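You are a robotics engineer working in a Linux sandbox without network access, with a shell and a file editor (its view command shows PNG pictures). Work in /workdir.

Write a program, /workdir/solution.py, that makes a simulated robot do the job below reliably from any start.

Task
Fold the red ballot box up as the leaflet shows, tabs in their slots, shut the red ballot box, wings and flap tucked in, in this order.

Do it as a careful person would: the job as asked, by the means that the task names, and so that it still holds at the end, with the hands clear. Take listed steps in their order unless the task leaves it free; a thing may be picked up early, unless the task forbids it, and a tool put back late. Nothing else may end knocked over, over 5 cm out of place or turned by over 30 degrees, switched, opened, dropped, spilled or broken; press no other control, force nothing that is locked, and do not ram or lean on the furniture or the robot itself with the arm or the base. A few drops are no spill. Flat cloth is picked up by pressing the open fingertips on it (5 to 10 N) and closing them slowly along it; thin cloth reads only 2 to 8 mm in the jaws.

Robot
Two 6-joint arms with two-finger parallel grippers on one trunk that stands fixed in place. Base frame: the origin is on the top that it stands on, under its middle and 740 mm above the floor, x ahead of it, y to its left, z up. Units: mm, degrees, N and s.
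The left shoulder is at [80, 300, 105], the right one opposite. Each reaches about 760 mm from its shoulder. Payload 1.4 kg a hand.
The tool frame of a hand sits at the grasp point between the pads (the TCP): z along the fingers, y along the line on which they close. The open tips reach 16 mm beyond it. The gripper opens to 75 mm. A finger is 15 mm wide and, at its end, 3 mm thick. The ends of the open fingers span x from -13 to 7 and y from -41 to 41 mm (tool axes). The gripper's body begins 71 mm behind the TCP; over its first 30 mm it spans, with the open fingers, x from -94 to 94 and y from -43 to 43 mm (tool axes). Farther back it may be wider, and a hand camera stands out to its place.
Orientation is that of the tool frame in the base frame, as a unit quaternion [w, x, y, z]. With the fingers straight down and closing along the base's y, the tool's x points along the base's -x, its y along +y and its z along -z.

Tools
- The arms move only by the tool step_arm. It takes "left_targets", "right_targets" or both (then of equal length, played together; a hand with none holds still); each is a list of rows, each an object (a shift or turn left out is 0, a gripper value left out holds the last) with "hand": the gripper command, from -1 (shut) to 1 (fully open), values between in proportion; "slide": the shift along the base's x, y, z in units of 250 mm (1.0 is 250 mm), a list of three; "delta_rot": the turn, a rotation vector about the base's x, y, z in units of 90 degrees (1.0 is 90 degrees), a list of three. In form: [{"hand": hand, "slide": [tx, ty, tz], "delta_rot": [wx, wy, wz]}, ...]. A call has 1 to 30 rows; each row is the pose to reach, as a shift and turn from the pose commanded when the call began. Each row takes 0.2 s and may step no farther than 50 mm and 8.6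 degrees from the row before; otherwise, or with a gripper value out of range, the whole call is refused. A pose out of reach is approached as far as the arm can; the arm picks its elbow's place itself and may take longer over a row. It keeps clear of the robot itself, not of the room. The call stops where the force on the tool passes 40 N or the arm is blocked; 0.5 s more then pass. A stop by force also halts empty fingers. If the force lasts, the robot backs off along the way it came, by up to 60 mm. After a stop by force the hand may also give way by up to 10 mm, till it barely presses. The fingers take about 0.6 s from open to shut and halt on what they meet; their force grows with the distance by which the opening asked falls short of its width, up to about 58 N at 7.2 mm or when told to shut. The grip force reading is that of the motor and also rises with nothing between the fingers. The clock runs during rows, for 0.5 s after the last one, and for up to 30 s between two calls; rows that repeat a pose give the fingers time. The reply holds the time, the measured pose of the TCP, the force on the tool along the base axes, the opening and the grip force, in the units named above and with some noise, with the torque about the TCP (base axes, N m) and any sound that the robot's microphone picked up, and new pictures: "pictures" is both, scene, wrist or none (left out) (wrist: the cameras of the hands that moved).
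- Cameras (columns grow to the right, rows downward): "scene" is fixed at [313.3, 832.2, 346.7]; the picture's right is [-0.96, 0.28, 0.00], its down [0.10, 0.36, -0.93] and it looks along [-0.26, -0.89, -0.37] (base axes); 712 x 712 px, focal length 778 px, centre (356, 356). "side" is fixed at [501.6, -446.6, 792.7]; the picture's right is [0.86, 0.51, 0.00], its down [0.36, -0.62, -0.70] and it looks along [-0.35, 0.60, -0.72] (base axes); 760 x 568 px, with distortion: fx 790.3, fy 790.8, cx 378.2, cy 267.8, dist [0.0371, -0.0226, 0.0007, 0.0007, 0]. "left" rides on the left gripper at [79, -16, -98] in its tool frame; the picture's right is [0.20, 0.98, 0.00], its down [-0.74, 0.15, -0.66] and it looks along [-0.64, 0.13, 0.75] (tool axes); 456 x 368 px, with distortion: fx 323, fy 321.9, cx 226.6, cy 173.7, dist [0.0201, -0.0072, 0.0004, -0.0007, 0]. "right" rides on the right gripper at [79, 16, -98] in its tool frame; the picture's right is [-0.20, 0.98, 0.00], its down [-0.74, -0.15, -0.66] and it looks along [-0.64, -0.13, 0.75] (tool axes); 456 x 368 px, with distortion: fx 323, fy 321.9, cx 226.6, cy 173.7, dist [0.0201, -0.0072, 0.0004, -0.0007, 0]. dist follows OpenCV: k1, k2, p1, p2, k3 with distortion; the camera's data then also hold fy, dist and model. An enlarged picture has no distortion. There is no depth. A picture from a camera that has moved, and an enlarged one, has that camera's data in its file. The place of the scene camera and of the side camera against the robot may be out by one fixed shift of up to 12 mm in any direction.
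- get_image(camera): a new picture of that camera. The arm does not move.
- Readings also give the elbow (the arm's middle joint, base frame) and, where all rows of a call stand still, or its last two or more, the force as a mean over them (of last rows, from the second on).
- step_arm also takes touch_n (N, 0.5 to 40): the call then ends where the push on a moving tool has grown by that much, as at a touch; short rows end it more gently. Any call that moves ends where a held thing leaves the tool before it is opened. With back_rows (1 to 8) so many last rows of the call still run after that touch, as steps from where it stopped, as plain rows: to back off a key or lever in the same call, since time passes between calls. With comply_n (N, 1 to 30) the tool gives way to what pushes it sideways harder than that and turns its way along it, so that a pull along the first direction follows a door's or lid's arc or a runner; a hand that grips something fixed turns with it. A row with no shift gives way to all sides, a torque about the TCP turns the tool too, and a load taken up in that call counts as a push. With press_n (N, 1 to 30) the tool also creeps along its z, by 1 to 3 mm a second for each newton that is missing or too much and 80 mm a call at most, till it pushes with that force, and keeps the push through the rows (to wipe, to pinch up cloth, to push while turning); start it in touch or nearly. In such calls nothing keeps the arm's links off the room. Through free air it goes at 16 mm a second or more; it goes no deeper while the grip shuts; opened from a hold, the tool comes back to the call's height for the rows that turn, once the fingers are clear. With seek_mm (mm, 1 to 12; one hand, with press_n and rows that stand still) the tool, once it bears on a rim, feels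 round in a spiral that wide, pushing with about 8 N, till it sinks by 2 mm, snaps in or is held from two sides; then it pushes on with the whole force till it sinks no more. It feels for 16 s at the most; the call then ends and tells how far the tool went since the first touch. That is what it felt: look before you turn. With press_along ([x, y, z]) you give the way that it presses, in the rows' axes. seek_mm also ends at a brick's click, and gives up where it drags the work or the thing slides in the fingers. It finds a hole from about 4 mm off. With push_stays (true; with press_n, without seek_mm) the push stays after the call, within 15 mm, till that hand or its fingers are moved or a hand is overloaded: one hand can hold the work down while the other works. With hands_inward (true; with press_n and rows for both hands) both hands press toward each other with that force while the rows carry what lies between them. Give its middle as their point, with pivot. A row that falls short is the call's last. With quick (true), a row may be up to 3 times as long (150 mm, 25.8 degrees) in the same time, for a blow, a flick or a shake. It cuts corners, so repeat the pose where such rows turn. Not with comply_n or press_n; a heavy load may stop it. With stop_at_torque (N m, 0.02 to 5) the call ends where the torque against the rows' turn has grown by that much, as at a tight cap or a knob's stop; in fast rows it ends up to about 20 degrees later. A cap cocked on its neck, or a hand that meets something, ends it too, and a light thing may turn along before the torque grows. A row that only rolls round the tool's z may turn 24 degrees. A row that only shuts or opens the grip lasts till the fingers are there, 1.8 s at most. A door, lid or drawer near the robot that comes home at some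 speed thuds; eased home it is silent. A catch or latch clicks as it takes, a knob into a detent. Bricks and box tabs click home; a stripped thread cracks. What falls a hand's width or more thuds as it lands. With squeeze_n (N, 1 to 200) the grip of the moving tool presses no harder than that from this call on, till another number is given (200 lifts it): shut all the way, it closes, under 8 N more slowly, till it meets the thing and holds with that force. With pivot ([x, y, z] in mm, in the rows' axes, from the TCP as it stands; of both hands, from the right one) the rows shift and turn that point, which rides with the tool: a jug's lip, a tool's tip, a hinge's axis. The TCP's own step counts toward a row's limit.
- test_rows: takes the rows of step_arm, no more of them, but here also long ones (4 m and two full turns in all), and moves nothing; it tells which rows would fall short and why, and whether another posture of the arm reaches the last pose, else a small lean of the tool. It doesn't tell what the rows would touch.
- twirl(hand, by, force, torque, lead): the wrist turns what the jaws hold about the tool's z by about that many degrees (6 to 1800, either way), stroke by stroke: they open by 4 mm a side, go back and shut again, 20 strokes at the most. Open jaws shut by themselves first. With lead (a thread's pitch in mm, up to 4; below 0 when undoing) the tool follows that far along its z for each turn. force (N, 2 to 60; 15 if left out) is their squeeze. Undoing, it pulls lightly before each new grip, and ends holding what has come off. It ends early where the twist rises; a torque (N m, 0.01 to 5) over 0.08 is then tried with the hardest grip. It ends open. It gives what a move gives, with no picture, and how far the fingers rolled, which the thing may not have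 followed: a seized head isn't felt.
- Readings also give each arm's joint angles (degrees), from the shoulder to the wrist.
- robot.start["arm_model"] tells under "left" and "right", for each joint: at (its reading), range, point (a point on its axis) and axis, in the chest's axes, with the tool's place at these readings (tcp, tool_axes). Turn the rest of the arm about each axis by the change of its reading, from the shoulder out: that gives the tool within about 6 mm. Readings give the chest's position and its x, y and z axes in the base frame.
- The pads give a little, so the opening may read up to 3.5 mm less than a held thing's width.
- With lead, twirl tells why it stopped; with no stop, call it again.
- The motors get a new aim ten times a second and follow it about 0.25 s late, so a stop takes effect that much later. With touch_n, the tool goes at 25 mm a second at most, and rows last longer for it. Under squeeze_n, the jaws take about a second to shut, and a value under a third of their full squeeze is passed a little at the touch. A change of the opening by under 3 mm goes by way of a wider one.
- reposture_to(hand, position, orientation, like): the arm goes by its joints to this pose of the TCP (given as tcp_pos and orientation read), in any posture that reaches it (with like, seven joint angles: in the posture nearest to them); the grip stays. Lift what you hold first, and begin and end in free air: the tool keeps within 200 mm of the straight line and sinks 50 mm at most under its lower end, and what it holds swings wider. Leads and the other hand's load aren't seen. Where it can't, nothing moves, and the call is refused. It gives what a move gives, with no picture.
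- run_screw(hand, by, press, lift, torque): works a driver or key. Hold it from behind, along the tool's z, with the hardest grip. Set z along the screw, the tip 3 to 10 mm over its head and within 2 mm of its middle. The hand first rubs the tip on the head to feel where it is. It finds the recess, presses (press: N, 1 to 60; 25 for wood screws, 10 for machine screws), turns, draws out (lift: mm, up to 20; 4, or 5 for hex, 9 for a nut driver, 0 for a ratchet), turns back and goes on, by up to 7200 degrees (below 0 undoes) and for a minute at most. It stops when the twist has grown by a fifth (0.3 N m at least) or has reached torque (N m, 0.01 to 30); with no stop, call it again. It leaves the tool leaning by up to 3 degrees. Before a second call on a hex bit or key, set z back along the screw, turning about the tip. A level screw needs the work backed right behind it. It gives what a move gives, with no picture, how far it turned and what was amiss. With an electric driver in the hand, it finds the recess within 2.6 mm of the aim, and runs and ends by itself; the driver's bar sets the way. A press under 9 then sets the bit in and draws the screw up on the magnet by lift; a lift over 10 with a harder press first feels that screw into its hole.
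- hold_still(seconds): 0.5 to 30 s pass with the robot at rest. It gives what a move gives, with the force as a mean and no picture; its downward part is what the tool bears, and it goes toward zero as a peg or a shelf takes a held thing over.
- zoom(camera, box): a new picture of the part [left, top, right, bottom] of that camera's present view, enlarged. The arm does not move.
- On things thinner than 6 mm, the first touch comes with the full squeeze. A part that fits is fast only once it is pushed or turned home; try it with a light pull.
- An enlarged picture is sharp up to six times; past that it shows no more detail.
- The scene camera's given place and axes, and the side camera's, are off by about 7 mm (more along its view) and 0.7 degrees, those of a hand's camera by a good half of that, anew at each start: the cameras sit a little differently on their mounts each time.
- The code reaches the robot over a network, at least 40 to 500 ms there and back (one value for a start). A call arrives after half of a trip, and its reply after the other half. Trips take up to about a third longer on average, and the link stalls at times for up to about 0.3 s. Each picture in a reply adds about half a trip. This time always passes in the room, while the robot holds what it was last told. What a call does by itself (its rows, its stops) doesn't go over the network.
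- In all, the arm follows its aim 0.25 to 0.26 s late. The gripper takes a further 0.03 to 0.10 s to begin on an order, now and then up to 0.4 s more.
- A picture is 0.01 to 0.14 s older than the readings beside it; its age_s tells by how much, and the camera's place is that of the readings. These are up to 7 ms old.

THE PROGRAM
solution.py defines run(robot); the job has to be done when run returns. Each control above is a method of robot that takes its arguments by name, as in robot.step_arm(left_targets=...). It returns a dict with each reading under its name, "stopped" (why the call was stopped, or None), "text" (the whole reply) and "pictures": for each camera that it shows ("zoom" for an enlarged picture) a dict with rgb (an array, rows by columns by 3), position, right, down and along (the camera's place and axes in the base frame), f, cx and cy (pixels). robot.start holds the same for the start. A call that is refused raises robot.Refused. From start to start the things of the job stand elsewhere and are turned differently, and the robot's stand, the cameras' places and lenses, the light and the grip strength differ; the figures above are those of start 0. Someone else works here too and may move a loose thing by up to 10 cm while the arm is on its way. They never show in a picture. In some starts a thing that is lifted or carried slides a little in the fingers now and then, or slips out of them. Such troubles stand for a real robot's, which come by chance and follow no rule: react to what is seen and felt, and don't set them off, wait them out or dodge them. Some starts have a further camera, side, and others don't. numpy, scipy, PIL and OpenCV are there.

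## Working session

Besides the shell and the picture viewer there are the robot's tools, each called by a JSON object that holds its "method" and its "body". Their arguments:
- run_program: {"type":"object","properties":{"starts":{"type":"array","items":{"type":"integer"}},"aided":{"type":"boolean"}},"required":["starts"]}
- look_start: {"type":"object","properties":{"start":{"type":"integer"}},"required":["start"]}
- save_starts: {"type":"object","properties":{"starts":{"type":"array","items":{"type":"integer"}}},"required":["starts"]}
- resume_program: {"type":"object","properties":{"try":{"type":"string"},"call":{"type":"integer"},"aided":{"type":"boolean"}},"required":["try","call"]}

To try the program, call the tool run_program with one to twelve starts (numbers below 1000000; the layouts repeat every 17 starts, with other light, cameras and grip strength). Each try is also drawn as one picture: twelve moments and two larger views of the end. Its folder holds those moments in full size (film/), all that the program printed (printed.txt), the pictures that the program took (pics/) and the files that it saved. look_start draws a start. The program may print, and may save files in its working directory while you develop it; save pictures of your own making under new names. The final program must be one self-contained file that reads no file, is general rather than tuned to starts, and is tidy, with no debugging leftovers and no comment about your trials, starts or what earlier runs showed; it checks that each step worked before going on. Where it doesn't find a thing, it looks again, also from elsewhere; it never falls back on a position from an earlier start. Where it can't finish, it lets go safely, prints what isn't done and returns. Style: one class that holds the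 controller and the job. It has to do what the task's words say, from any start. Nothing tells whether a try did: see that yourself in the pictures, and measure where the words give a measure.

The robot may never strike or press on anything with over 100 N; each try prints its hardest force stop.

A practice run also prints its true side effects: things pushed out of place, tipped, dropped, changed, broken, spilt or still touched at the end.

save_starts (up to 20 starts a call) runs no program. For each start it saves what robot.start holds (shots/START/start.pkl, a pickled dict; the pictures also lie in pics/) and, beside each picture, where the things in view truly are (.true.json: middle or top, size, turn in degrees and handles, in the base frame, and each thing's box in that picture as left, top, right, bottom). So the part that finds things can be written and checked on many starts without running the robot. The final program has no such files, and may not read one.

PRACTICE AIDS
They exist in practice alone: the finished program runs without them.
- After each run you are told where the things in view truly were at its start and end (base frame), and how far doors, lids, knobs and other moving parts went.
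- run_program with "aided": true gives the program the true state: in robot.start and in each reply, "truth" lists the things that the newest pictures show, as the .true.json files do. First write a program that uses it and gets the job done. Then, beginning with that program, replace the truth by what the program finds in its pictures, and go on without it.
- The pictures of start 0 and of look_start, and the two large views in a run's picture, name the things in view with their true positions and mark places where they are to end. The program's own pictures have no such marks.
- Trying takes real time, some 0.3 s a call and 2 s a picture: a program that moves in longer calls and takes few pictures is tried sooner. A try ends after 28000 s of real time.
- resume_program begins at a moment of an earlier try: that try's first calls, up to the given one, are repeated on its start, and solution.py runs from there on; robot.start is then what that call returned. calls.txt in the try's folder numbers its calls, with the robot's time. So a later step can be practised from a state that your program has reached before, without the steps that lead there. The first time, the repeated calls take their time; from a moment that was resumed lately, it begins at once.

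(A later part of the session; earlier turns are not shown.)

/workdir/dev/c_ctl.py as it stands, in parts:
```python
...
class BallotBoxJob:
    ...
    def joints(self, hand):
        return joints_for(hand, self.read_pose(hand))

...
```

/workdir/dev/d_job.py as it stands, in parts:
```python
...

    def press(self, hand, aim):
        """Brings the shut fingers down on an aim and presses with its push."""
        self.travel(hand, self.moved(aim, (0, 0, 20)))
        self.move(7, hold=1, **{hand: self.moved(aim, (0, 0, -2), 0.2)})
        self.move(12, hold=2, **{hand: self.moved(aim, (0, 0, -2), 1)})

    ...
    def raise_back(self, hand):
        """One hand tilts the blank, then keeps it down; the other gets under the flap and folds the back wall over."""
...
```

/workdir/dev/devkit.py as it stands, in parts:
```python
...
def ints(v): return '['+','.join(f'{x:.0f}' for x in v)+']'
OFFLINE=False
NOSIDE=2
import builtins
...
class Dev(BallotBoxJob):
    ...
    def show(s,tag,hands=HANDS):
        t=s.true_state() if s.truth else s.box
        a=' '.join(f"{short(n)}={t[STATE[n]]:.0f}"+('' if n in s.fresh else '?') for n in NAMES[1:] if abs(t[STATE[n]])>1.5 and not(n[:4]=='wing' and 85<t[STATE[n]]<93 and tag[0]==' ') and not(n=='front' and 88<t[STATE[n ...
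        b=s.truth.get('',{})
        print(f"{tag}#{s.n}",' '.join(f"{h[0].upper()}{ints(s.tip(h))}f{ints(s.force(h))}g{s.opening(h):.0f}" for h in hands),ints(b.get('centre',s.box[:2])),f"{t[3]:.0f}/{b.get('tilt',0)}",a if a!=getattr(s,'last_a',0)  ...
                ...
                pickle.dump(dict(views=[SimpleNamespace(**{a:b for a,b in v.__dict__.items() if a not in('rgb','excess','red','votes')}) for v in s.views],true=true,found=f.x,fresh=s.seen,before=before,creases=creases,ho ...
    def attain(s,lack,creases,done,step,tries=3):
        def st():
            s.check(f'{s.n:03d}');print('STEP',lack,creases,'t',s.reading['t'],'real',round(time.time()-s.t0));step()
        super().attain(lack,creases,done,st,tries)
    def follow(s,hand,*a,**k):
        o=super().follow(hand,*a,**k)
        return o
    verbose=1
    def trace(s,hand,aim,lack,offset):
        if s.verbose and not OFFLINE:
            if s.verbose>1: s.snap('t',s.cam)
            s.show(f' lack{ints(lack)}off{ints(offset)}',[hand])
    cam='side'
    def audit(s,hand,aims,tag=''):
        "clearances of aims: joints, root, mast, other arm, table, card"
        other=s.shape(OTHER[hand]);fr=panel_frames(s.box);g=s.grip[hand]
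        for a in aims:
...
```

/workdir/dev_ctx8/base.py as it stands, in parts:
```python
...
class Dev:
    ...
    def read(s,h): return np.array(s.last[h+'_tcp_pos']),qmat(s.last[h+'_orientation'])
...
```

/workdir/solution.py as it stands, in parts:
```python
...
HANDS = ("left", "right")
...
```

View /workdir/pics/m.png

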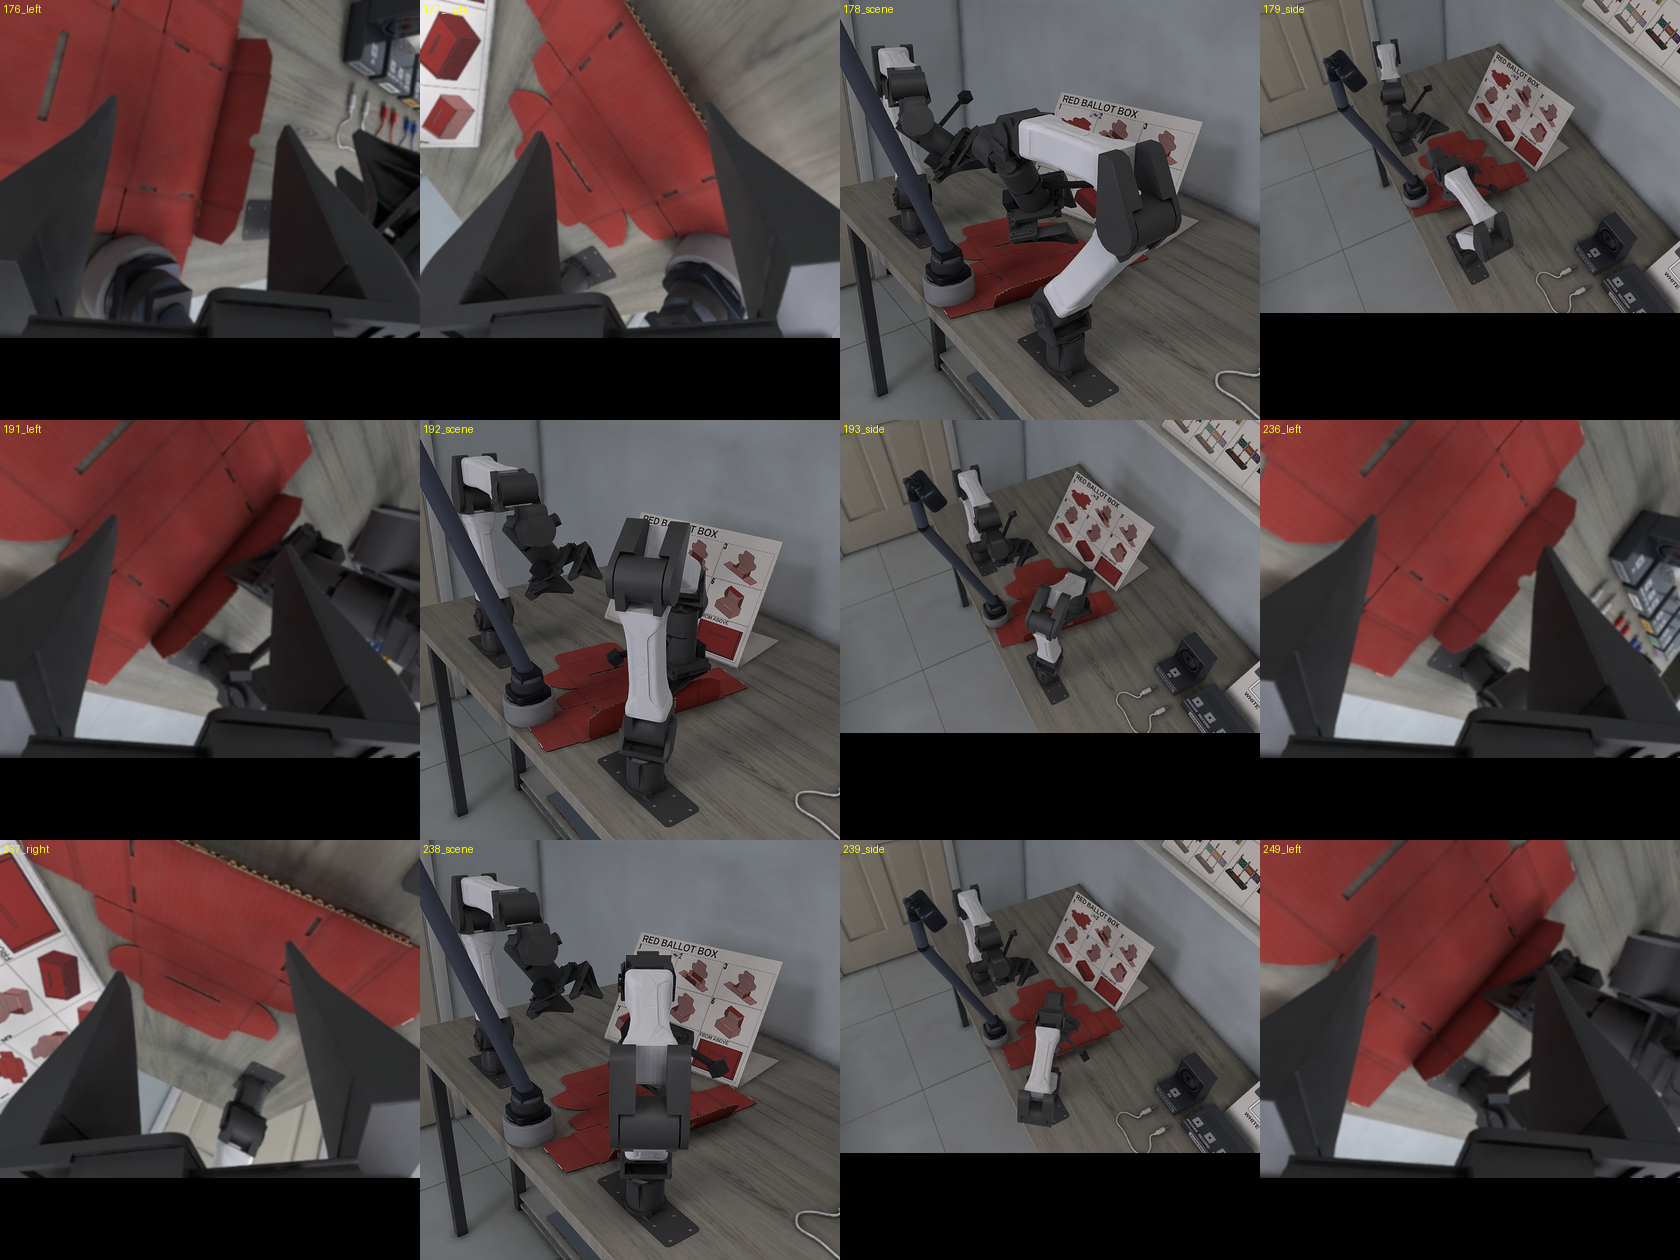

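```bash
cd /workdir; ls runs/073_start21 | head -30; grep -n "" runs/073_start21/log.txt | head -70 | cut -c1-200
```

```text
calls.txt
ck_131.pkl
ck_156.pkl
ck_185.pkl
ck_233.pkl
ck_292.pkl
ck_302.pkl
ck_353.pkl
ck_361.pkl
ck_400.pkl
ck_446.pkl
ck_470.pkl
ck_505.pkl
ck_533.pkl
ck_551.pkl
ck_568.pkl
ck_673.pkl
ck_726.pkl
ck_739.pkl
film
film.png
log.txt
look_156.pkl
look_185.pkl
look_196.pkl
look_233.pkl
look_246.pkl
look_263.pkl
look_277.pkl
look_292.pkl
1:STEP the front wall is not raised ['front'] t 300.3 real 0
2: plan right [41,25,91,9549,19,17,224] z [-34,55,-76] x [-94,-20,28] q [18,15,120,52,51,18] 0.3s
3: lack[-1,2,-1]off[0,0,0]#138 R[58,-158,5]f[-0,0,1]g0 [199,-78,2] -13/0 
4: lack[0,2,1]off[-1,2,-1]#139 R[57,-133,3]f[1,-2,0]g0 [199,-78,2] -13/0 
5: lack[-1,0,1]off[-0,4,-0]#140 R[54,-126,3]f[2,-0,0]g0 [199,-78,2] -13/0 
6: lack[-8,6,-1]off[-1,4,1]#141 R[53,-115,13]f[5,-9,2]g0 [200,-75,2] -11/0 F=22
7:TEXT 142 ['stopped in row 2 (left hand): the force on the tool passed its limit at 40 N (the readings are from after the stop); the commanded pose is now the measured one']
8:Trouble: stopped in row 2 (left hand): the force on the tool passed its limit at 40 N (the readings are from after the stop); the commanded pose is now the measured one.
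9:look#156  [202,-67,2] -8/0 F=16
10: see x1 ag0.93 least0.56 19s 
11:STEP the front wall is not raised ['front'] t 360.0 real 55
12: lack[2,-0,-2]off[0,0,0]#163 R[49,-157,6]f[0,1,0]g0 [202,-67,2] -8/0 
13: lack[-1,2,1]off[2,-0,-2]#164 R[52,-135,3]f[-0,-0,0]g0 [202,-67,2] -8/0 
14: lack[-2,4,1]off[1,2,-1]#165 R[49,-123,3]f[1,-2,2]g0 [202,-67,2] -8/0 
15: lack[-5,6,2]off[-1,5,-1]#166 R[50,-112,14]f[3,-10,2]g0 [203,-65,2] -7/0 F=26
16: lack[-5,-8,-3]off[-5,9,0]#167 R[50,-85,36]f[3,-5,0]g0 [205,-61,2] -5/0 F=55
17: lack[-2,-3,3]off[-9,3,-2]#168 R[47,-73,42]f[2,-4,-3]g0 [205,-61,2] -5/0 F=69
18: lack[3,0,5]off[-10,1,0]#169 R[42,-61,44]f[2,-4,-2]g0 [205,-61,2] -5/0 F=86
19: lack[5,2,2]off[-8,1,4]#170 R[40,-45,46]f[-2,-4,-1]g0 [205,-61,2] -5/0 F=104
20: lack[6,3,-1]off[-4,2,5]#171 R[39,-34,42]f[0,-5,1]g0 [205,-61,2] -5/0 F=119
21: lack[6,1,-2]off[1,4,5]#172 R[39,-24,37]f[-1,-2,1]g0 [205,-61,2] -5/0 F=134
22: lack[6,0,-1]off[5,5,4]#173 R[39,-23,36]f[-4,-4,2]g0 [205,-61,2] -5/0 
23: lack[5,-0,-1]off[10,5,3]#174 R[40,-23,36]f[-4,-5,4]g0 [205,-60,2] -5/0 F=135
24: lack[4,-0,-1]off[14,5,2]#175 R[41,-23,36]f[-4,-4,3]g0 [205,-60,2] -5/0 F=136 fe+=-3 fe-=-3
25: lack[0,-0,-1]off[17,4,2]#176 R[45,-23,36]f[-3,-3,2]g0 [205,-60,2] -5/0 
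26:look#185  [205,-60,2] -5/0 F=78
27: see x1 ag0.93 least0.56 22s 
28:STEP the back wall is not raised ['back', 'front', 'lid', 'back ear+', 'back ear-'] t 428.4 real 123
29: lack[-2,-1,-3]off[0,0,0]#187 R[2,-65,27]f[0,-0,1]g44 [205,-60,2] -5/0 
30: lack[0,2,1]off[-1,-1,-3]#188 R[-0,-67,23]f[0,1,0]g44 [205,-60,2] -5/0 
31: lack[-1,-2,-1]off[0,0,0]#191 R[1,-54,25]f[1,1,0]g2 [204,-106,2] -6/1 
32:look#196 R[-1,-60,24]f[-1,-0,4]g2 [205,-107,2] -6/0 
33: see x1 ag0.98 least0.78 7s 
34: lack[0,-0,-2]off[0,0,0]#198 R[-13,-55,46]f[2,1,3]g2 [196,-101,25] -6/9 o-=3 t-=5 i-=2
35: lack[-1,-0,-1]off[0,0,0]#199 L[53,304,16]f[1,-0,0]g0 [196,-101,25] -6/9 
36: lack[-0,-1,-1]off[-1,-0,-1]#200 L[52,274,16]f[1,-0,0]g0 [196,-102,25] -6/9 
37: lack[-1,-3,1]off[0,0,0]#207 L[53,263,63]f[-0,2,-1]g0 [198,-110,2] -6/0 F=78 B=10 L=9 P=3
38: lack[-2,0,1]off[-1,-2,1]#208 L[54,224,125]f[0,1,-2]g0 [198,-110,2] -6/0 F=78 B=26 L=14 P=5
39: lack[-0,0,2]off[-2,-2,2]#209 L[52,173,168]f[1,2,-2]g0 [198,-110,2] -6/0 F=78 B=45 L=13 P=4
40: lack[5,-3,0]off[-3,-1,3]#210 L[47,117,194]f[-1,2,-1]g0 [198,-110,2] -6/0 F=78 B=63 L=12 P=4
41: lack[3,1,-3]off[2,-4,4]#211 L[49,52,198]f[0,2,0]g0 [198,-110,2] -6/0 F=78 B=84 L=11 P=3
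42: lack[-4,4,-15]off[4,-3,1]#212 L[56,25,158]f[0,1,2]g0 [198,-110,2] -6/0 F=78 B=97 L=8
43: lack[-2,7,-11]off[1,0,-9]#213 L[54,28,99]f[-0,-0,2]g0 [198,-110,2] -6/0 F=78 B=105 L=6
44: lack[-0,10,-19]off[0,0,0]#215 L[52,33,74]f[0,0,3]g0 [198,-110,2] -6/0 F=62 B=109 L=3
45: lack[0,-0,-5]off[-0,8,-10]#216 L[52,31,55]f[-0,1,3]g0 [198,-110,2] -6/0 F=62 B=116
46: lack[1,-3,2]off[-0,8,-14]#217 L[51,23,40]f[-0,4,6]g0 [198,-110,2] -6/0 F=62 B=134 L=-3 w+=-5
47: lack[0,-2,-3]off[1,6,-12]#218 L[52,16,38]f[-2,13,19]g0 [198,-110,2] -6/0 F=62 B=143 L=-17 be+=-16 w+=-6 be-=-16
48: lack[1,-2,-3]off[1,4,-14]#219 L[51,11,32]f[-3,15,26]g0 [198,-110,2] -6/0 F=62 B=150 L=-30 be+=-38 w+=-6 be-=-38
49: lack[1,1,4]off[1,3,-17]#220 L[51,8,25]f[-1,12,23]g0 [198,-110,2] -6/0 F=61 B=160 L=-47 be+=-74 w+=-4 be-=-74
50: lack[1,1,4]off[2,3,-14]#221 L[51,8,25]f[-0,11,22]g0 [198,-110,2] -6/0 F=61 B=160 L=-47 be+=-75 w+=-4 be-=-75
51: lack[-0,1,2]off[2,4,-11]#222 L[52,8,26]f[-0,9,21]g0 [198,-110,2] -6/0 
52: lack[-1,2,-1]off[2,5,-9]#223 L[53,7,29]f[1,8,19]g0 [198,-110,2] -6/0 F=61 B=160 L=-47 be+=-76 w+=-4 be-=-76
53:look#233  [198,-110,2] -6/0 F=62 B=90 L=-23 be+=-41 be-=-41
54: see x1 ag0.89 least0.64 32s ERR be++5 be-+13
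55:STEP a side wall is not raised ['outer-', 'front ear-', 'back ear-'] t 528.6 real 242
56:STEP the front ear is not folded in ['front ear-', 'back ear-'] t 528.6 real 242
57: lack[-4,1,-2]off[0,0,0]#235 R[4,-76,26]f[1,1,0]g44 [198,-110,2] -6/0 
58: lack[-1,1,0]off[-3,1,-2]#236 R[1,-76,24]f[0,0,1]g44 [198,-110,2] -6/0 
59: lack[0,0,-3]off[0,0,0]#240 R[-0,-57,27]f[0,-1,0]g2 [233,-58,2] -62/1 B=86 L=-23 be+=-41 be-=-41
60: lack[0,-1,-2]off[0,0,-2]#241 R[-0,-55,26]f[-1,-0,0]g2 [234,-57,2] -62/0 
61:look#246 R[0,-57,26]f[0,0,5]g2 [234,-57,2] -62/0 
62: see x1 ag0.80 least0.28 38s ERR be++5
63:look#263  [234,-57,2] -62/0 F=78 B=86 L=-23 be+=-41 be-=-41
64: see x2 ag0.80 least0.36 79s 
65: lack[-0,-1,-5]off[0,0,0]#266 R[45,-64,29]f[0,1,0]g44 [234,-57,2] -62/0 
66: lack[1,-1,-1]off[-0,-1,-4]#267 R[44,-64,25]f[0,-1,-0]g44 [234,-57,2] -62/0 
67: lack[3,-0,-4]off[0,0,0]#271 R[42,-56,28]f[-1,0,1]g2 [211,-17,4] -104/2 F=88 B=84 L=-23 be+=-41 be-=-40
68: lack[2,-1,0]off[3,-0,-3]#272 R[43,-56,24]f[-1,1,1]g2 [210,-19,2] -104/0 B=84 L=-23 be+=-41 be-=-40
69:look#277 R[44,-54,25]f[1,-1,2]g2 [210,-19,2] -104/0 
70: see x1 ag0.92 least0.38 16s 
```

```bash
cd /workdir
cp dev/c_ctl.py dev/c_ctl_077.py; cp dev/d_job.py dev/d_job_077.py
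sed -i 's/^NOSIDE=2/NOSIDE=0/' dev/devkit.py
python3 - <<'E'
s=open('/workdir/dev/devkit.py').read()
if 'def press(' not in s:
    s=s.replace("    verbose=1\n","""    def press(s,hand,aim):
        s.pressing=1
        try: super().press(hand,aim)
        finally: s.pressing=0
    pressing=0
    def move(s,*a,**k):
        try: super().move(*a,**k)
        finally:
            if s.pressing and not OFFLINE:
                h=[x for x in k if x in HANDS];s.show(' press'+ints(s.joints(h[0])),h)
    verbose=1
""")
open('/workdir/dev/devkit.py','w').write(s)
E
cat dev/exp.py; ./mk; python3 -c "import solution"; cat mkfinal
```

```text
def run(robot):
    s=Dev(robot)
    try:
        if not STATE_BLOB: s.setup()
        if OFFLINE: s.first=s.survey_place()
        s.fold_up(s.first);s.shut(s.first);end='DONE'
    except Unfinished as e: end='UNFINISHED '+str(e)
    except Exception: print(traceback.format_exc());end='CRASH'
    print(end);builtins.print(end,'n',s.n,'t',s.reading['t'],'real',round(time.time()-s.t0))
#!/usr/bin/env python3
"final build: no devkit"
import re
src=''.join(open(f'/workdir/dev/{n}.py').read() for n in('a_geo','b_vis','c_ctl','d_job'))
src=re.sub(r'(?m)^ *self\.trace\(.*\n','',src).rstrip('\n')+'\n\n\ndef run(robot):\n    BallotBoxJob(robot).work()\n'
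src=re.sub(r'\n+(# -{20,} )',r'\n\n\n\1',src)
src=re.sub(r'\n+(class )',r'\n\n\n\1',src)
src=re.sub(r'(?m)^(#.*)\n\n(def )',r'\1\n\n\n\2',src)
open('/workdir/solution.py','w').write(src);compile(src,'solution.py','exec')
```

{"method": "run_program", "body": {"starts": [106,38,55,123], "aided": true}}

```text
start 106: the program ran to its end; ended at 521 s after 225 calls; force stops 3, the hardest at 40 N; side effects: none; picture: runs/078_start106/film.png
truly, at the start (base frame, mm): red ballot box middle [127.0, 11.0, 2.0], turned -83.0 degrees; red ballot box left lid wing middle [287.0, 142.0, 2.0], turned to 0.0 degrees (shut 90.0, open 0.0); red ballot box left back ear middle [198.0, 141.0, 2.0], turned to 0.0 degrees (shut 90.0, open 0.0); loudspeaker middle [463.0, -500.0, 76.0], turned -90.0 degrees; white plug middle [335.0, -501.0, 7.0], turned -90.0 degrees; red ballot box left inner wall middle [103.0, 209.0, 2.0], turned to 0.0 degrees (shut 90.0, open 0.0); red ballot box right lid wing middle [314.0, -77.0, 2.0], turned to 0.0 degrees (shut 90.0, open 0.0); red ballot box left wall top middle [107.0, 175.0, 2.0], turned to 0.0 degrees (shut 90.0, open 0.0); ballot box leaflet middle [511.0, 115.0, 133.0], turned -77.0 degrees; red ballot box left outer wall middle [111.0, 140.0, 2.0], turned to -0.0 degrees (shut 90.0, open 0.0); red ballot box right back ear middle [227.0, -97.0, 2.0], turned to -0.0 degrees (shut 90.0, open 0.0); red ballot box lid middle [301.0, 32.0, 2.0], turned to -0.0 degrees (shut 90.0, open 0.0); red ballot box tuck flap middle [382.0, 42.0, 2.0], turned to -0.0 degrees (shut 90.0, open 0.0); red ballot box right inner wall middle [151.0, -186.0, 2.0], turned to 0.0 degrees (shut 90.0, open 0.0); red ballot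 box right wall top middle [147.0, -152.0, 2.0], turned to 0.0 degrees (shut 90.0, open 0.0); red ballot box back wall middle [214.0, 22.0, 2.0], turned to -0.0 degrees (shut 90.0, open 0.0)
truly, at the end (base frame, mm): red ballot box middle [198.0, -82.0, 2.0], turned -12.0 degrees; red ballot box front wall middle [179.0, -167.0, 10.0], turned to 15.6 degrees (shut 90.0, open 0.0); red ballot box left front ear middle [62.0, -140.0, 10.0], turned to 0.5 degrees (shut 90.0, open 0.0); red ballot box right front ear middle [297.0, -191.0, 10.0], turned to 0.3 degrees (shut 90.0, open 0.0); red ballot box left lid wing middle [128.0, 112.0, 2.0], turned to 0.1 degrees (shut 90.0, open 0.0); red ballot box lid middle [235.0, 89.0, 2.0], turned to -0.0 degrees (shut 90.0, open 0.0); red ballot box left back ear middle [99.0, 28.0, 2.0], turned to 0.2 degrees (shut 90.0, open 0.0); red ballot box left outer wall middle [71.0, -54.0, 2.0], turned to 0.0 degrees (shut 90.0, open 0.0); red ballot box right outer wall middle [325.0, -110.0, 2.0], turned to 0.0 degrees (shut 90.0, open 0.0); red ballot box back wall middle [217.0, 4.0, 2.0], turned to 0.0 degrees (shut 90.0, open 0.0); red ballot box tuck flap middle [253.0, 169.0, 2.0], turned to 0.2 degrees (shut 90.0, open 0.0); red ballot box left wall top middle [37.0, -47.0, 2.0], turned to -0.0 degrees (shut 90.0, open 0.0); red ballot box right wall top middle [359.0, -117.0, 2.0], turned to 0.5 degrees (shut 90.0, open 0.0); red ballot box right back ear middle [334.0, -23.0, 2.0], turned to 0.1 degrees (shut 90.0, open 0.0); red ballot box left inner wall middle [3.0, -39.0, 2.0], turned to -0.0 degrees (shut 90.0, open 0.0); red ballot box right inner wall middle [392.0, -125.0, 2.0], turned to 0.0 degrees (shut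 90.0, open 0.0)
truly, parts that move: red ballot box left lid wing turns from 90 (shut) to 0 (open) degrees: 0 at the start, 0 to 0.1 on the way, 0.1 at the end; red ballot box left back ear turns from 90 (shut) to 0 (open) degrees: 0 at the start, -0.1 to 0.3 on the way, 0.2 at the end; red ballot box left inner wall turns from 90 (shut) to 0 (open) degrees: 0 at the start, 0 to 0 on the way, -0 at the end; red ballot box right lid wing turns from 90 (shut) to 0 (open) degrees: 0 at the start, 0 to 0.4 on the way, 0.3 at the end; red ballot box left wall top turns from 90 (shut) to 0 (open) degrees: 0 at the start, 0 to 0 on the way, -0 at the end; red ballot box left outer wall turns from 90 (shut) to 0 (open) degrees: -0 at the start, -0 to 0.1 on the way, 0 at the end; red ballot box right back ear turns from 90 (shut) to 0 (open) degrees: -0 at the start, -0 to 0.2 on the way, 0.1 at the end; red ballot box lid turns from 90 (shut) to 0 (open) degrees: -0 at the start, -0 to 0.1 on the way, -0 at the end
UNFINISHED the front wall is not raised n 225 t 519.8 real 493

start 38: the program ran to its end; ended at 513 s after 222 calls; force stops 3, the hardest at 40 N; side effects: none; picture: runs/078_start38/film.png
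truly, at the start (base frame, mm): red ballot box middle [127.0, 11.0, 2.0], turned -83.0 degrees; red ballot box left lid wing middle [287.0, 142.0, 2.0], turned to 0.0 degrees (shut 90.0, open 0.0); red ballot box left back ear middle [198.0, 141.0, 2.0], turned to 0.0 degrees (shut 90.0, open 0.0); loudspeaker middle [463.0, -500.0, 76.0], turned -90.0 degrees; white plug middle [335.0, -501.0, 7.0], turned -90.0 degrees; red ballot box left inner wall middle [103.0, 209.0, 2.0], turned to 0.0 degrees (shut 90.0, open 0.0); red ballot box right lid wing middle [314.0, -77.0, 2.0], turned to 0.0 degrees (shut 90.0, open 0.0); red ballot box left wall top middle [107.0, 175.0, 2.0], turned to 0.0 degrees (shut 90.0, open 0.0); ballot box leaflet middle [511.0, 115.0, 133.0], turned -77.0 degrees; red ballot box left outer wall middle [111.0, 140.0, 2.0], turned to -0.0 degrees (shut 90.0, open 0.0); red ballot box right back ear middle [227.0, -97.0, 2.0], turned to -0.0 degrees (shut 90.0, open 0.0); red ballot box lid middle [301.0, 32.0, 2.0], turned to -0.0 degrees (shut 90.0, open 0.0); red ballot box tuck flap middle [382.0, 42.0, 2.0], turned to -0.0 degrees (shut 90.0, open 0.0); red ballot box right inner wall middle [151.0, -186.0, 2.0], turned to 0.0 degrees (shut 90.0, open 0.0); red ballot box right wall top middle [147.0, -152.0, 2.0], turned to 0.0 degrees (shut 90.0, open 0.0); red ballot box back wall middle [214.0, 22.0, 2.0], turned to -0.0 degrees (shut 90.0, open 0.0)
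truly, at the end (base frame, mm): red ballot box middle [197.0, -83.0, 2.0], turned -13.0 degrees; red ballot box front wall middle [178.0, -167.0, 10.0], turned to 16.2 degrees (shut 90.0, open 0.0); red ballot box left front ear middle [61.0, -139.0, 10.0], turned to 0.6 degrees (shut 90.0, open 0.0); red ballot box right front ear middle [295.0, -193.0, 10.0], turned to 0.2 degrees (shut 90.0, open 0.0); red ballot box left lid wing middle [129.0, 112.0, 2.0], turned to 0.2 degrees (shut 90.0, open 0.0); red ballot box lid middle [237.0, 88.0, 2.0], turned to -0.0 degrees (shut 90.0, open 0.0); red ballot box left back ear middle [100.0, 29.0, 2.0], turned to 0.2 degrees (shut 90.0, open 0.0); red ballot box left outer wall middle [71.0, -54.0, 2.0], turned to 0.0 degrees (shut 90.0, open 0.0); red ballot box back wall middle [217.0, 3.0, 2.0], turned to 0.0 degrees (shut 90.0, open 0.0); red ballot box right outer wall middle [324.0, -112.0, 2.0], turned to 0.0 degrees (shut 90.0, open 0.0); red ballot box tuck flap middle [255.0, 168.0, 2.0], turned to 0.2 degrees (shut 90.0, open 0.0); red ballot box left wall top middle [37.0, -46.0, 2.0], turned to 0.0 degrees (shut 90.0, open 0.0); red ballot box right wall top middle [358.0, -120.0, 2.0], turned to 0.6 degrees (shut 90.0, open 0.0); red ballot box left inner wall middle [3.0, -38.0, 2.0], turned to 0.0 degrees (shut 90.0, open 0.0); red ballot box right lid wing middle [344.0, 63.0, 2.0], turned to 0.4 degrees (shut 90.0, open 0.0); red ballot box right back ear middle [334.0, -26.0, 2.0], turned to 0.2 degrees (shut 90.0, open 0.0)
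truly, parts that move: red ballot box left lid wing turns from 90 (shut) to 0 (open) degrees: 0 at the start, 0 to 0.2 on the way, 0.2 at the end; red ballot box left back ear turns from 90 (shut) to 0 (open) degrees: 0 at the start, -0.1 to 0.2 on the way, 0.2 at the end; red ballot box left inner wall turns from 90 (shut) to 0 (open) degrees: 0 at the start, 0 to 0 on the way, 0 at the end; red ballot box right lid wing turns from 90 (shut) to 0 (open) degrees: 0 at the start, 0 to 0.4 on the way, 0.4 at the end; red ballot box left wall top turns from 90 (shut) to 0 (open) degrees: 0 at the start, 0 to 0 on the way, 0 at the end; red ballot box left outer wall turns from 90 (shut) to 0 (open) degrees: -0 at the start, -0 to 0.1 on the way, 0 at the end; red ballot box right back ear turns from 90 (shut) to 0 (open) degrees: -0 at the start, -0 to 0.3 on the way, 0.2 at the end; red ballot box lid turns from 90 (shut) to 0 (open) degrees: -0 at the start, -0 to 0.1 on the way, -0 at the end
UNFINISHED the front wall is not raised n 222 t 512.6 real 483

start 55: the program ran to its end; ended at 826 s after 280 calls; force stops 2, the hardest at 40 N; side effects: none; picture: runs/078_start55/film.png
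truly, at the start (base frame, mm): red ballot box middle [127.0, 11.0, 2.0], turned -83.0 degrees; red ballot box left lid wing middle [287.0, 142.0, 2.0], turned to 0.0 degrees (shut 90.0, open 0.0); red ballot box left back ear middle [198.0, 141.0, 2.0], turned to 0.0 degrees (shut 90.0, open 0.0); loudspeaker middle [463.0, -500.0, 76.0], turned -90.0 degrees; white plug middle [335.0, -501.0, 7.0], turned -90.0 degrees; red ballot box left inner wall middle [103.0, 209.0, 2.0], turned to 0.0 degrees (shut 90.0, open 0.0); red ballot box right lid wing middle [314.0, -77.0, 2.0], turned to 0.0 degrees (shut 90.0, open 0.0); red ballot box left wall top middle [107.0, 175.0, 2.0], turned to 0.0 degrees (shut 90.0, open 0.0); ballot box leaflet middle [511.0, 115.0, 133.0], turned -77.0 degrees; red ballot box left outer wall middle [111.0, 140.0, 2.0], turned to -0.0 degrees (shut 90.0, open 0.0); red ballot box right back ear middle [227.0, -97.0, 2.0], turned to -0.0 degrees (shut 90.0, open 0.0); red ballot box lid middle [301.0, 32.0, 2.0], turned to -0.0 degrees (shut 90.0, open 0.0); red ballot box tuck flap middle [382.0, 42.0, 2.0], turned to -0.0 degrees (shut 90.0, open 0.0); red ballot box right inner wall middle [151.0, -186.0, 2.0], turned to 0.0 degrees (shut 90.0, open 0.0); red ballot box right wall top middle [147.0, -152.0, 2.0], turned to 0.0 degrees (shut 90.0, open 0.0); red ballot box back wall middle [214.0, 22.0, 2.0], turned to -0.0 degrees (shut 90.0, open 0.0)
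truly, at the end (base frame, mm): red ballot box middle [199.0, -79.0, 2.0], turned -11.0 degrees; red ballot box front wall middle [183.0, -164.0, 11.0], turned to 17.4 degrees (shut 90.0, open 0.0); red ballot box left front ear middle [65.0, -140.0, 11.0], turned to 0.5 degrees (shut 90.0, open 0.0); red ballot box right front ear middle [301.0, -185.0, 11.0], turned to 0.3 degrees (shut 90.0, open 0.0); red ballot box left lid wing middle [124.0, 113.0, 2.0], turned to 0.1 degrees (shut 90.0, open 0.0); red ballot box lid middle [232.0, 93.0, 2.0], turned to -0.0 degrees (shut 90.0, open 0.0); red ballot box left back ear middle [98.0, 29.0, 2.0], turned to 0.2 degrees (shut 90.0, open 0.0); red ballot box back wall middle [216.0, 7.0, 2.0], turned to 0.0 degrees (shut 90.0, open 0.0); red ballot box left outer wall middle [72.0, -55.0, 2.0], turned to 0.0 degrees (shut 90.0, open 0.0); red ballot box right outer wall middle [327.0, -104.0, 2.0], turned to 0.0 degrees (shut 90.0, open 0.0); red ballot box tuck flap middle [248.0, 173.0, 2.0], turned to 0.3 degrees (shut 90.0, open 0.0); red ballot box left wall top middle [37.0, -48.0, 2.0], turned to -0.0 degrees (shut 90.0, open 0.0); red ballot box right wall top middle [361.0, -110.0, 2.0], turned to 0.4 degrees (shut 90.0, open 0.0); red ballot box right lid wing middle [340.0, 72.0, 2.0], turned to 0.4 degrees (shut 90.0, open 0.0); red ballot box left inner wall middle [4.0, -42.0, 2.0], turned to -0.0 degrees (shut 90.0, open 0.0); red ballot box right back ear middle [333.0, -17.0, 2.0], turned to 0.2 degrees (shut 90.0, open 0.0)
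truly, parts that move: red ballot box left lid wing turns from 90 (shut) to 0 (open) degrees: 0 at the start, 0 to 0.1 on the way, 0.1 at the end; red ballot box left back ear turns from 90 (shut) to 0 (open) degrees: 0 at the start, -0.1 to 0.2 on the way, 0.2 at the end; red ballot box left inner wall turns from 90 (shut) to 0 (open) degrees: 0 at the start, 0 to 0 on the way, -0 at the end; red ballot box right lid wing turns from 90 (shut) to 0 (open) degrees: 0 at the start, 0 to 0.6 on the way, 0.4 at the end; red ballot box left wall top turns from 90 (shut) to 0 (open) degrees: 0 at the start, 0 to 0 on the way, -0 at the end; red ballot box left outer wall turns from 90 (shut) to 0 (open) degrees: -0 at the start, -0 to 0.1 on the way, 0 at the end; red ballot box right back ear turns from 90 (shut) to 0 (open) degrees: -0 at the start, -0 to 0.3 on the way, 0.2 at the end; red ballot box lid turns from 90 (shut) to 0 (open) degrees: -0 at the start, -0 to 0.1 on the way, -0 at the end
UNFINISHED the front wall is not raised n 280 t 823.8 real 836

start 123: the program ran to its end; ended at 2642 s after 921 calls; force stops 0; side effects: none; picture: runs/078_start123/film.png
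truly, at the start (base frame, mm): red ballot box middle [127.0, 11.0, 2.0], turned -83.0 degrees; red ballot box left lid wing middle [287.0, 142.0, 2.0], turned to 0.0 degrees (shut 90.0, open 0.0); red ballot box left back ear middle [198.0, 141.0, 2.0], turned to 0.0 degrees (shut 90.0, open 0.0); loudspeaker middle [463.0, -500.0, 76.0], turned -90.0 degrees; white plug middle [335.0, -501.0, 7.0], turned -90.0 degrees; red ballot box left inner wall middle [103.0, 209.0, 2.0], turned to 0.0 degrees (shut 90.0, open 0.0); red ballot box right lid wing middle [314.0, -77.0, 2.0], turned to 0.0 degrees (shut 90.0, open 0.0); red ballot box left wall top middle [107.0, 175.0, 2.0], turned to 0.0 degrees (shut 90.0, open 0.0); ballot box leaflet middle [511.0, 115.0, 133.0], turned -77.0 degrees; red ballot box left outer wall middle [111.0, 140.0, 2.0], turned to -0.0 degrees (shut 90.0, open 0.0); red ballot box right back ear middle [227.0, -97.0, 2.0], turned to -0.0 degrees (shut 90.0, open 0.0); red ballot box lid middle [301.0, 32.0, 2.0], turned to -0.0 degrees (shut 90.0, open 0.0); red ballot box tuck flap middle [382.0, 42.0, 2.0], turned to -0.0 degrees (shut 90.0, open 0.0); red ballot box right inner wall middle [151.0, -186.0, 2.0], turned to 0.0 degrees (shut 90.0, open 0.0); red ballot box right wall top middle [147.0, -152.0, 2.0], turned to 0.0 degrees (shut 90.0, open 0.0); red ballot box back wall middle [214.0, 22.0, 2.0], turned to -0.0 degrees (shut 90.0, open 0.0)
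truly, at the end (base frame, mm): red ballot box middle [237.0, 5.0, 2.0], turned -92.0 degrees; red ballot box right wall top middle [233.0, -90.0, 64.0], turned to 93.8 degrees (shut 90.0, open 0.0); red ballot box left wall top middle [240.0, 100.0, 65.0], turned to 84.8 degrees (shut 90.0, open 0.0); red ballot box right outer wall middle [233.0, -94.0, 33.0], turned to 89.6 degrees (shut 90.0, open 0.0); red ballot box right lid wing middle [234.0, -83.0, 39.0], turned to 88.4 degrees (shut 90.0, open 0.0); red ballot box left outer wall middle [240.0, 103.0, 33.0], turned to 89.6 degrees (shut 90.0, open 0.0); red ballot box right inner wall middle [233.0, -87.0, 33.0], turned to 86.1 degrees (shut 90.0, open 0.0); red ballot box left lid wing middle [241.0, 92.0, 39.0], turned to 89.1 degrees (shut 90.0, open 0.0); red ballot box left inner wall middle [240.0, 96.0, 34.0], turned to 94.5 degrees (shut 90.0, open 0.0); red ballot box lid middle [237.0, 5.0, 62.0], turned to 91.1 degrees (shut 90.0, open 0.0); red ballot box back wall middle [293.0, 3.0, 33.0], turned to 91.0 degrees (shut 90.0, open 0.0); red ballot box front wall middle [180.0, 7.0, 33.0], turned to 89.3 degrees (shut 90.0, open 0.0); ballot box leaflet middle [511.0, 115.0, 133.0], turned -77.0 degrees; white plug middle [335.0, -501.0, 7.0], turned -90.0 degrees; loudspeaker middle [463.0, -500.0, 76.0], turned -90.0 degrees
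truly, parts that move: red ballot box left lid wing turns from 90 (shut) to 0 (open) degrees: 0 at the start, 0 to 169.4 on the way, 89.1 at the end; red ballot box left back ear turns from 90 (shut) to 0 (open) degrees: 0 at the start, -68.8 to 162.1 on the way, 89.5 at the end; red ballot box left inner wall turns from 90 (shut) to 0 (open) degrees: 0 at the start, 0 to 110.4 on the way, 94.5 at the end; red ballot box right lid wing turns from 90 (shut) to 0 (open) degrees: 0 at the start, -5.9 to 166.9 on the way, 88.4 at the end; red ballot box left wall top turns from 90 (shut) to 0 (open) degrees: 0 at the start, 0 to 99.3 on the way, 84.8 at the end; red ballot box left outer wall turns from 90 (shut) to 0 (open) degrees: -0 at the start, -0 to 90.4 on the way, 89.6 at the end; red ballot box right back ear turns from 90 (shut) to 0 (open) degrees: -0 at the start, -68.8 to 167.1 on the way, 90 at the end; red ballot box lid turns from 90 (shut) to 0 (open) degrees: -0 at the start, -43.3 to 91.6 on the way, 91.1 at the end
DONE n 921 t 2640.1 real 3669
```

```bash
cd /workdir; cp dev/final_077.py solution.py; for s in 106 38 55; do echo "== $s"; grep -v "^share\|^still\|^found" runs/078_start$s/log.txt | tail -n +6 | cut -c1-150 | tail -42; done
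```

```text
== 106
STEP the front wall's edge could not be lifted ['front'] t 246.4 real 240
 press[53,9,134,-7,75,49]#124 L[43,12,8]f[-2,3,7]g0 [197,-76,2] -12/0 
 press[53,10,135,-6,75,49]#125 L[42,9,8]f[-1,3,21]g0 [197,-76,2] -12/0 
 lack[-1,-1,-2]off[0,0,0]#127 R[46,-116,8]f[-0,1,1]g30 [197,-76,2] -12/0 
 lack[0,-0,1]off[-1,-1,-2]#128 R[45,-116,6]f[0,0,2]g30 [197,-76,2] -12/0 
look#140  [197,-76,2] -12/0 F=5
 see x1 ag0.86 least0.57 16s ERR be++4
STEP the front wall's edge could not be lifted ['front'] t 298.7 real 288
 press[54,10,133,-7,75,49]#142 L[43,12,9]f[-2,1,6]g0 [198,-81,2] -12/0 
 press[54,11,134,-6,75,49]#143 L[42,9,8]f[-2,3,21]g0 [198,-81,2] -12/0 
 lack[-1,1,-2]off[0,0,0]#145 R[46,-118,8]f[-1,1,1]g30 [198,-81,2] -12/0 
 lack[-1,1,-1]off[-1,1,-1]#146 R[46,-118,7]f[1,-0,1]g30 [198,-81,2] -12/0 F=4
 lack[-1,0,-0]off[-2,2,-2]#147 R[46,-117,6]f[0,-0,0]g30 [198,-81,2] -12/0 
look#159  [199,-82,2] -13/0 F=16
 see x1 ag0.89 least0.57 16s ERR be++4
 plan right [40,23,93,9551,19,17,221] z [-34,55,-76] x [-94,-20,28] q [15,14,121,53,51,15] 0.2s
 press[67,21,104,56,88,101]#163 L[-47,27,4]f[-0,-0,7]g0 [199,-82,2] -13/0 
 press[67,21,105,55,89,101]#164 L[-48,25,6]f[-1,-1,22]g0 [199,-82,2] -13/0 
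 lack[-0,1,-2]off[0,0,0]#166 R[56,-156,6]f[0,0,0]g0 [199,-82,2] -13/0 
TEXT 167 ['stopped in row 2 (right hand): the force on the tool passed its limit at 40 N (the readings are from after the stop); the commanded pose is
Trouble: stopped in row 2 (right hand): the force on the tool passed its limit at 40 N (the readings are from after the stop); the commanded pose is n
look#181  [198,-82,2] -12/0 
 see x1 ag0.90 least0.57 16s ERR be++4
STEP the front wall is not raised ['front'] t 408.1 real 387
 plan right [39,23,93,9551,19,17,221] z [-34,55,-76] x [-94,-20,28] q [16,14,121,53,51,15] 0.2s
 press[67,21,104,56,88,101]#185 L[-46,28,5]f[1,-0,7]g0 [198,-82,2] -12/0 
 press[67,21,105,55,89,101]#186 L[-47,25,7]f[-1,0,22]g0 [198,-82,2] -12/0 
 lack[-1,-0,-2]off[0,0,0]#188 R[57,-155,6]f[-1,-0,0]g0 [198,-82,2] -12/0 
TEXT 189 ['stopped in row 2 (right hand): the force on the tool passed its limit at 40 N (the readings are from after the stop); the commanded pose is
Trouble: stopped in row 2 (right hand): the force on the tool passed its limit at 40 N (the readings are from after the stop); the commanded pose is n
look#203  [198,-82,2] -12/0 
 see x1 ag0.89 least0.57 17s ERR be++4
STEP the front wall is not raised ['front'] t 463.6 real 437
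 plan right [39,23,93,9551,19,17,221] z [-34,55,-76] x [-94,-20,28] q [16,14,121,53,51,14] 0.2s
 press[67,20,105,55,88,101]#207 L[-47,28,5]f[1,0,6]g0 [198,-82,2] -12/0 
 press[67,21,105,56,89,101]#208 L[-48,27,6]f[-0,-0,22]g0 [198,-82,2] -12/0 
 lack[-0,-0,-2]off[0,0,0]#210 R[57,-155,6]f[1,0,0]g0 [198,-82,2] -12/0 
TEXT 211 ['stopped in row 2 (right hand): the force on the tool passed its limit at 40 N (the readings are from after the stop); the commanded pose is
Trouble: stopped in row 2 (right hand): the force on the tool passed its limit at 40 N (the readings are from after the stop); the commanded pose is n
look#225  [198,-82,2] -12/0 
 see x1 ag0.89 least0.57 18s ERR be++3
UNFINISHED the front wall is not raised
== 38
 see x1 ag0.88 least0.51 14s 
STEP the front wall's edge could not be lifted ['front'] t 240.9 real 230
 press[53,9,134,-6,75,48]#122 L[42,11,9]f[-2,2,8]g0 [196,-76,2] -13/0 
 press[53,10,134,-6,75,48]#123 L[41,8,9]f[-1,3,21]g0 [196,-76,2] -13/0 
 lack[-1,-0,-2]off[0,0,0]#125 R[46,-116,8]f[0,1,0]g30 [196,-77,2] -13/0 
 lack[0,1,0]off[-1,-0,-2]#126 R[45,-117,6]f[0,1,-1]g30 [196,-77,2] -13/0 
look#138  [196,-77,2] -13/0 F=4
 see x1 ag0.88 least0.50 16s 
STEP the front wall's edge could not be lifted ['front'] t 293.2 real 281
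 press[53,10,133,-7,74,48]#140 L[42,12,9]f[-2,4,7]g0 [197,-81,2] -13/0 
 press[54,11,133,-6,75,48]#141 L[41,8,9]f[-1,3,22]g0 [198,-82,2] -13/0 
 lack[-1,-0,-3]off[0,0,0]#143 R[46,-116,9]f[0,-0,1]g30 [198,-82,2] -13/0 
 lack[0,1,0]off[-1,-0,-2]#144 R[45,-117,6]f[1,1,1]g30 [198,-82,2] -13/0 F=3
look#156  [198,-83,2] -13/0 F=16
 see x1 ag0.91 least0.50 17s 
 plan right [38,25,90,9549,19,17,225] z [-34,55,-76] x [-94,-20,28] q [15,15,120,54,50,15] 0.3s
 press[67,21,104,55,89,100]#160 L[-46,27,5]f[1,0,7]g0 [198,-83,2] -13/0 
 press[67,21,104,55,89,100]#161 L[-47,25,6]f[-0,0,23]g0 [198,-83,2] -13/0 
 lack[-0,2,-2]off[0,0,0]#163 R[57,-157,6]f[1,-0,3]g0 [198,-83,2] -13/0 
TEXT 164 ['stopped in row 2 (right hand): the force on the tool passed its limit at 40 N (the readings are from after the stop); the commanded pose is
Trouble: stopped in row 2 (right hand): the force on the tool passed its limit at 40 N (the readings are from after the stop); the commanded pose is n
look#178  [198,-83,2] -13/0 
 see x1 ag0.91 least0.50 16s 
STEP the front wall is not raised ['front'] t 401.9 real 383
 plan right [38,25,90,9549,19,17,225] z [-34,55,-76] x [-94,-20,28] q [15,15,120,54,50,15] 0.2s
 press[67,21,104,56,88,100]#182 L[-47,28,5]f[0,1,7]g0 [198,-83,2] -13/0 
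 press[67,21,105,55,89,100]#183 L[-47,27,6]f[0,-0,22]g0 [198,-83,2] -13/0 
 lack[-1,0,-5]off[0,0,0]#185 R[57,-155,9]f[-0,0,1]g0 [198,-83,2] -13/0 
TEXT 186 ['stopped in row 2 (right hand): the force on the tool passed its limit at 40 N (the readings are from after the stop); the commanded pose is
Trouble: stopped in row 2 (right hand): the force on the tool passed its limit at 40 N (the readings are from after the stop); the commanded pose is n
look#200  [197,-83,2] -13/0 
 see x1 ag0.90 least0.50 17s 
STEP the front wall is not raised ['front'] t 456.9 real 434
 plan right [38,25,90,9549,19,17,225] z [-34,55,-76] x [-94,-20,28] q [15,15,120,54,50,15] 0.2s
 press[67,21,104,55,88,100]#204 L[-46,27,5]f[-1,1,6]g0 [197,-83,2] -13/0 
 press[67,21,105,55,89,101]#205 L[-47,25,7]f[-1,1,21]g0 [197,-83,2] -13/0 
 lack[-2,-2,-3]off[0,0,0]#207 R[58,-153,7]f[-0,0,1]g0 [197,-83,2] -13/0 
TEXT 208 ['stopped in row 2 (right hand): the force on the tool passed its limit at 40 N (the readings are from after the stop); the commanded pose is
Trouble: stopped in row 2 (right hand): the force on the tool passed its limit at 40 N (the readings are from after the stop); the commanded pose is n
look#222  [197,-83,2] -13/0 
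 see x1 ag0.91 least0.50 18s 
UNFINISHED the front wall is not raised
== 55
Trouble: the front wall's edge could not be lifted.
look#180  [198,-86,2] -14/0 
 see x1 ag0.79 least0.56 45s 
STEP the front wall is not raised ['front'] t 517.2 real 565
STEP the blank could not be turned () t 517.2 real 565
 press[45,-9,137,52,87,-37]#182 R[1,-84,5]f[0,-0,6]g0 [198,-86,2] -14/0 
 press[45,-9,137,52,87,-36]#183 R[1,-84,5]f[-1,-1,16]g0 [198,-86,2] -14/0 
 press[36,6,125,46,81,70]#186 L[-0,176,4]f[0,1,5]g0 [198,-86,2] -14/0 
 press[36,6,125,46,82,70]#187 L[0,175,5]f[-1,-0,14]g0 [198,-86,2] -14/0 
look#199  [197,-71,2] -11/0 
 see x1 ag0.81 least0.58 13s 
STEP the front wall's edge could not be lifted ['front'] t 592.0 real 622
 press[53,8,135,-8,76,50]#201 L[44,12,7]f[-2,0,6]g0 [199,-75,2] -11/0 
 press[53,9,136,-7,76,49]#202 L[43,9,7]f[-1,3,20]g0 [199,-75,2] -11/0 
 lack[1,-1,-2]off[0,0,0]#204 R[44,-115,8]f[-0,0,1]g31 [199,-75,2] -11/0 
 lack[1,-1,-0]off[1,-1,-1]#205 R[44,-115,6]f[-1,-1,0]g31 [199,-75,2] -11/0 
look#217  [199,-76,2] -11/0 F=6
 see x1 ag0.82 least0.58 19s 
STEP the front wall's edge could not be lifted ['front'] t 646.0 real 676
 press[53,9,134,-7,76,50]#219 L[42,14,7]f[-2,2,6]g0 [200,-78,2] -11/0 
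 press[53,10,135,-6,76,49]#220 L[41,11,7]f[-2,3,22]g0 [200,-78,2] -11/0 
 lack[-0,-2,-3]off[0,0,0]#222 R[45,-115,9]f[1,0,-0]g30 [200,-78,2] -11/0 
 lack[-0,-1,-1]off[-0,-1,-2]#223 R[45,-115,7]f[0,1,1]g30 [200,-78,2] -11/0 
 lack[-0,-1,-1]off[-0,-2,-3]#224 R[45,-116,7]f[0,1,1]g30 [200,-78,2] -11/0 
look#236  [200,-79,2] -11/0 F=17
 see x1 ag0.83 least0.58 19s 
 press[65,17,109,55,88,101]#240 L[-46,44,3]f[1,0,6]g0 [200,-79,2] -11/0 
 press[65,18,109,54,89,101]#241 L[-47,41,5]f[-1,0,22]g0 [200,-79,2] -11/0 
 lack[-2,1,-3]off[0,0,0]#243 R[52,-155,7]f[-1,1,2]g0 [200,-79,2] -11/0 
TEXT 244 ['stopped in row 2 (right hand): the force on the tool passed its limit at 40 N (the readings are from after the stop); the commanded pose is
Trouble: stopped in row 2 (right hand): the force on the tool passed its limit at 40 N (the readings are from after the stop); the commanded pose is n
look#258  [199,-79,2] -11/0 
 see x1 ag0.82 least0.56 19s 
STEP the front wall is not raised ['front'] t 763.1 real 789
 press[65,17,109,54,88,101]#262 L[-46,44,3]f[1,2,7]g0 [199,-79,2] -11/0 
 press[65,17,109,54,89,101]#263 L[-47,41,5]f[-0,-0,21]g0 [199,-79,2] -11/0 
 lack[-2,2,-1]off[0,0,0]#265 R[52,-156,5]f[2,-1,3]g0 [199,-79,2] -11/0 
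TEXT 266 ['stopped in row 3 (right hand): the force on the tool passed its limit at 40 N (the readings are from after the stop); the commanded pose is
Trouble: stopped in row 3 (right hand): the force on the tool passed its limit at 40 N (the readings are from after the stop); the commanded pose is n
look#280  [199,-79,2] -11/0 
 see x1 ag0.82 least0.58 17s 
UNFINISHED the front wall is not raised
```

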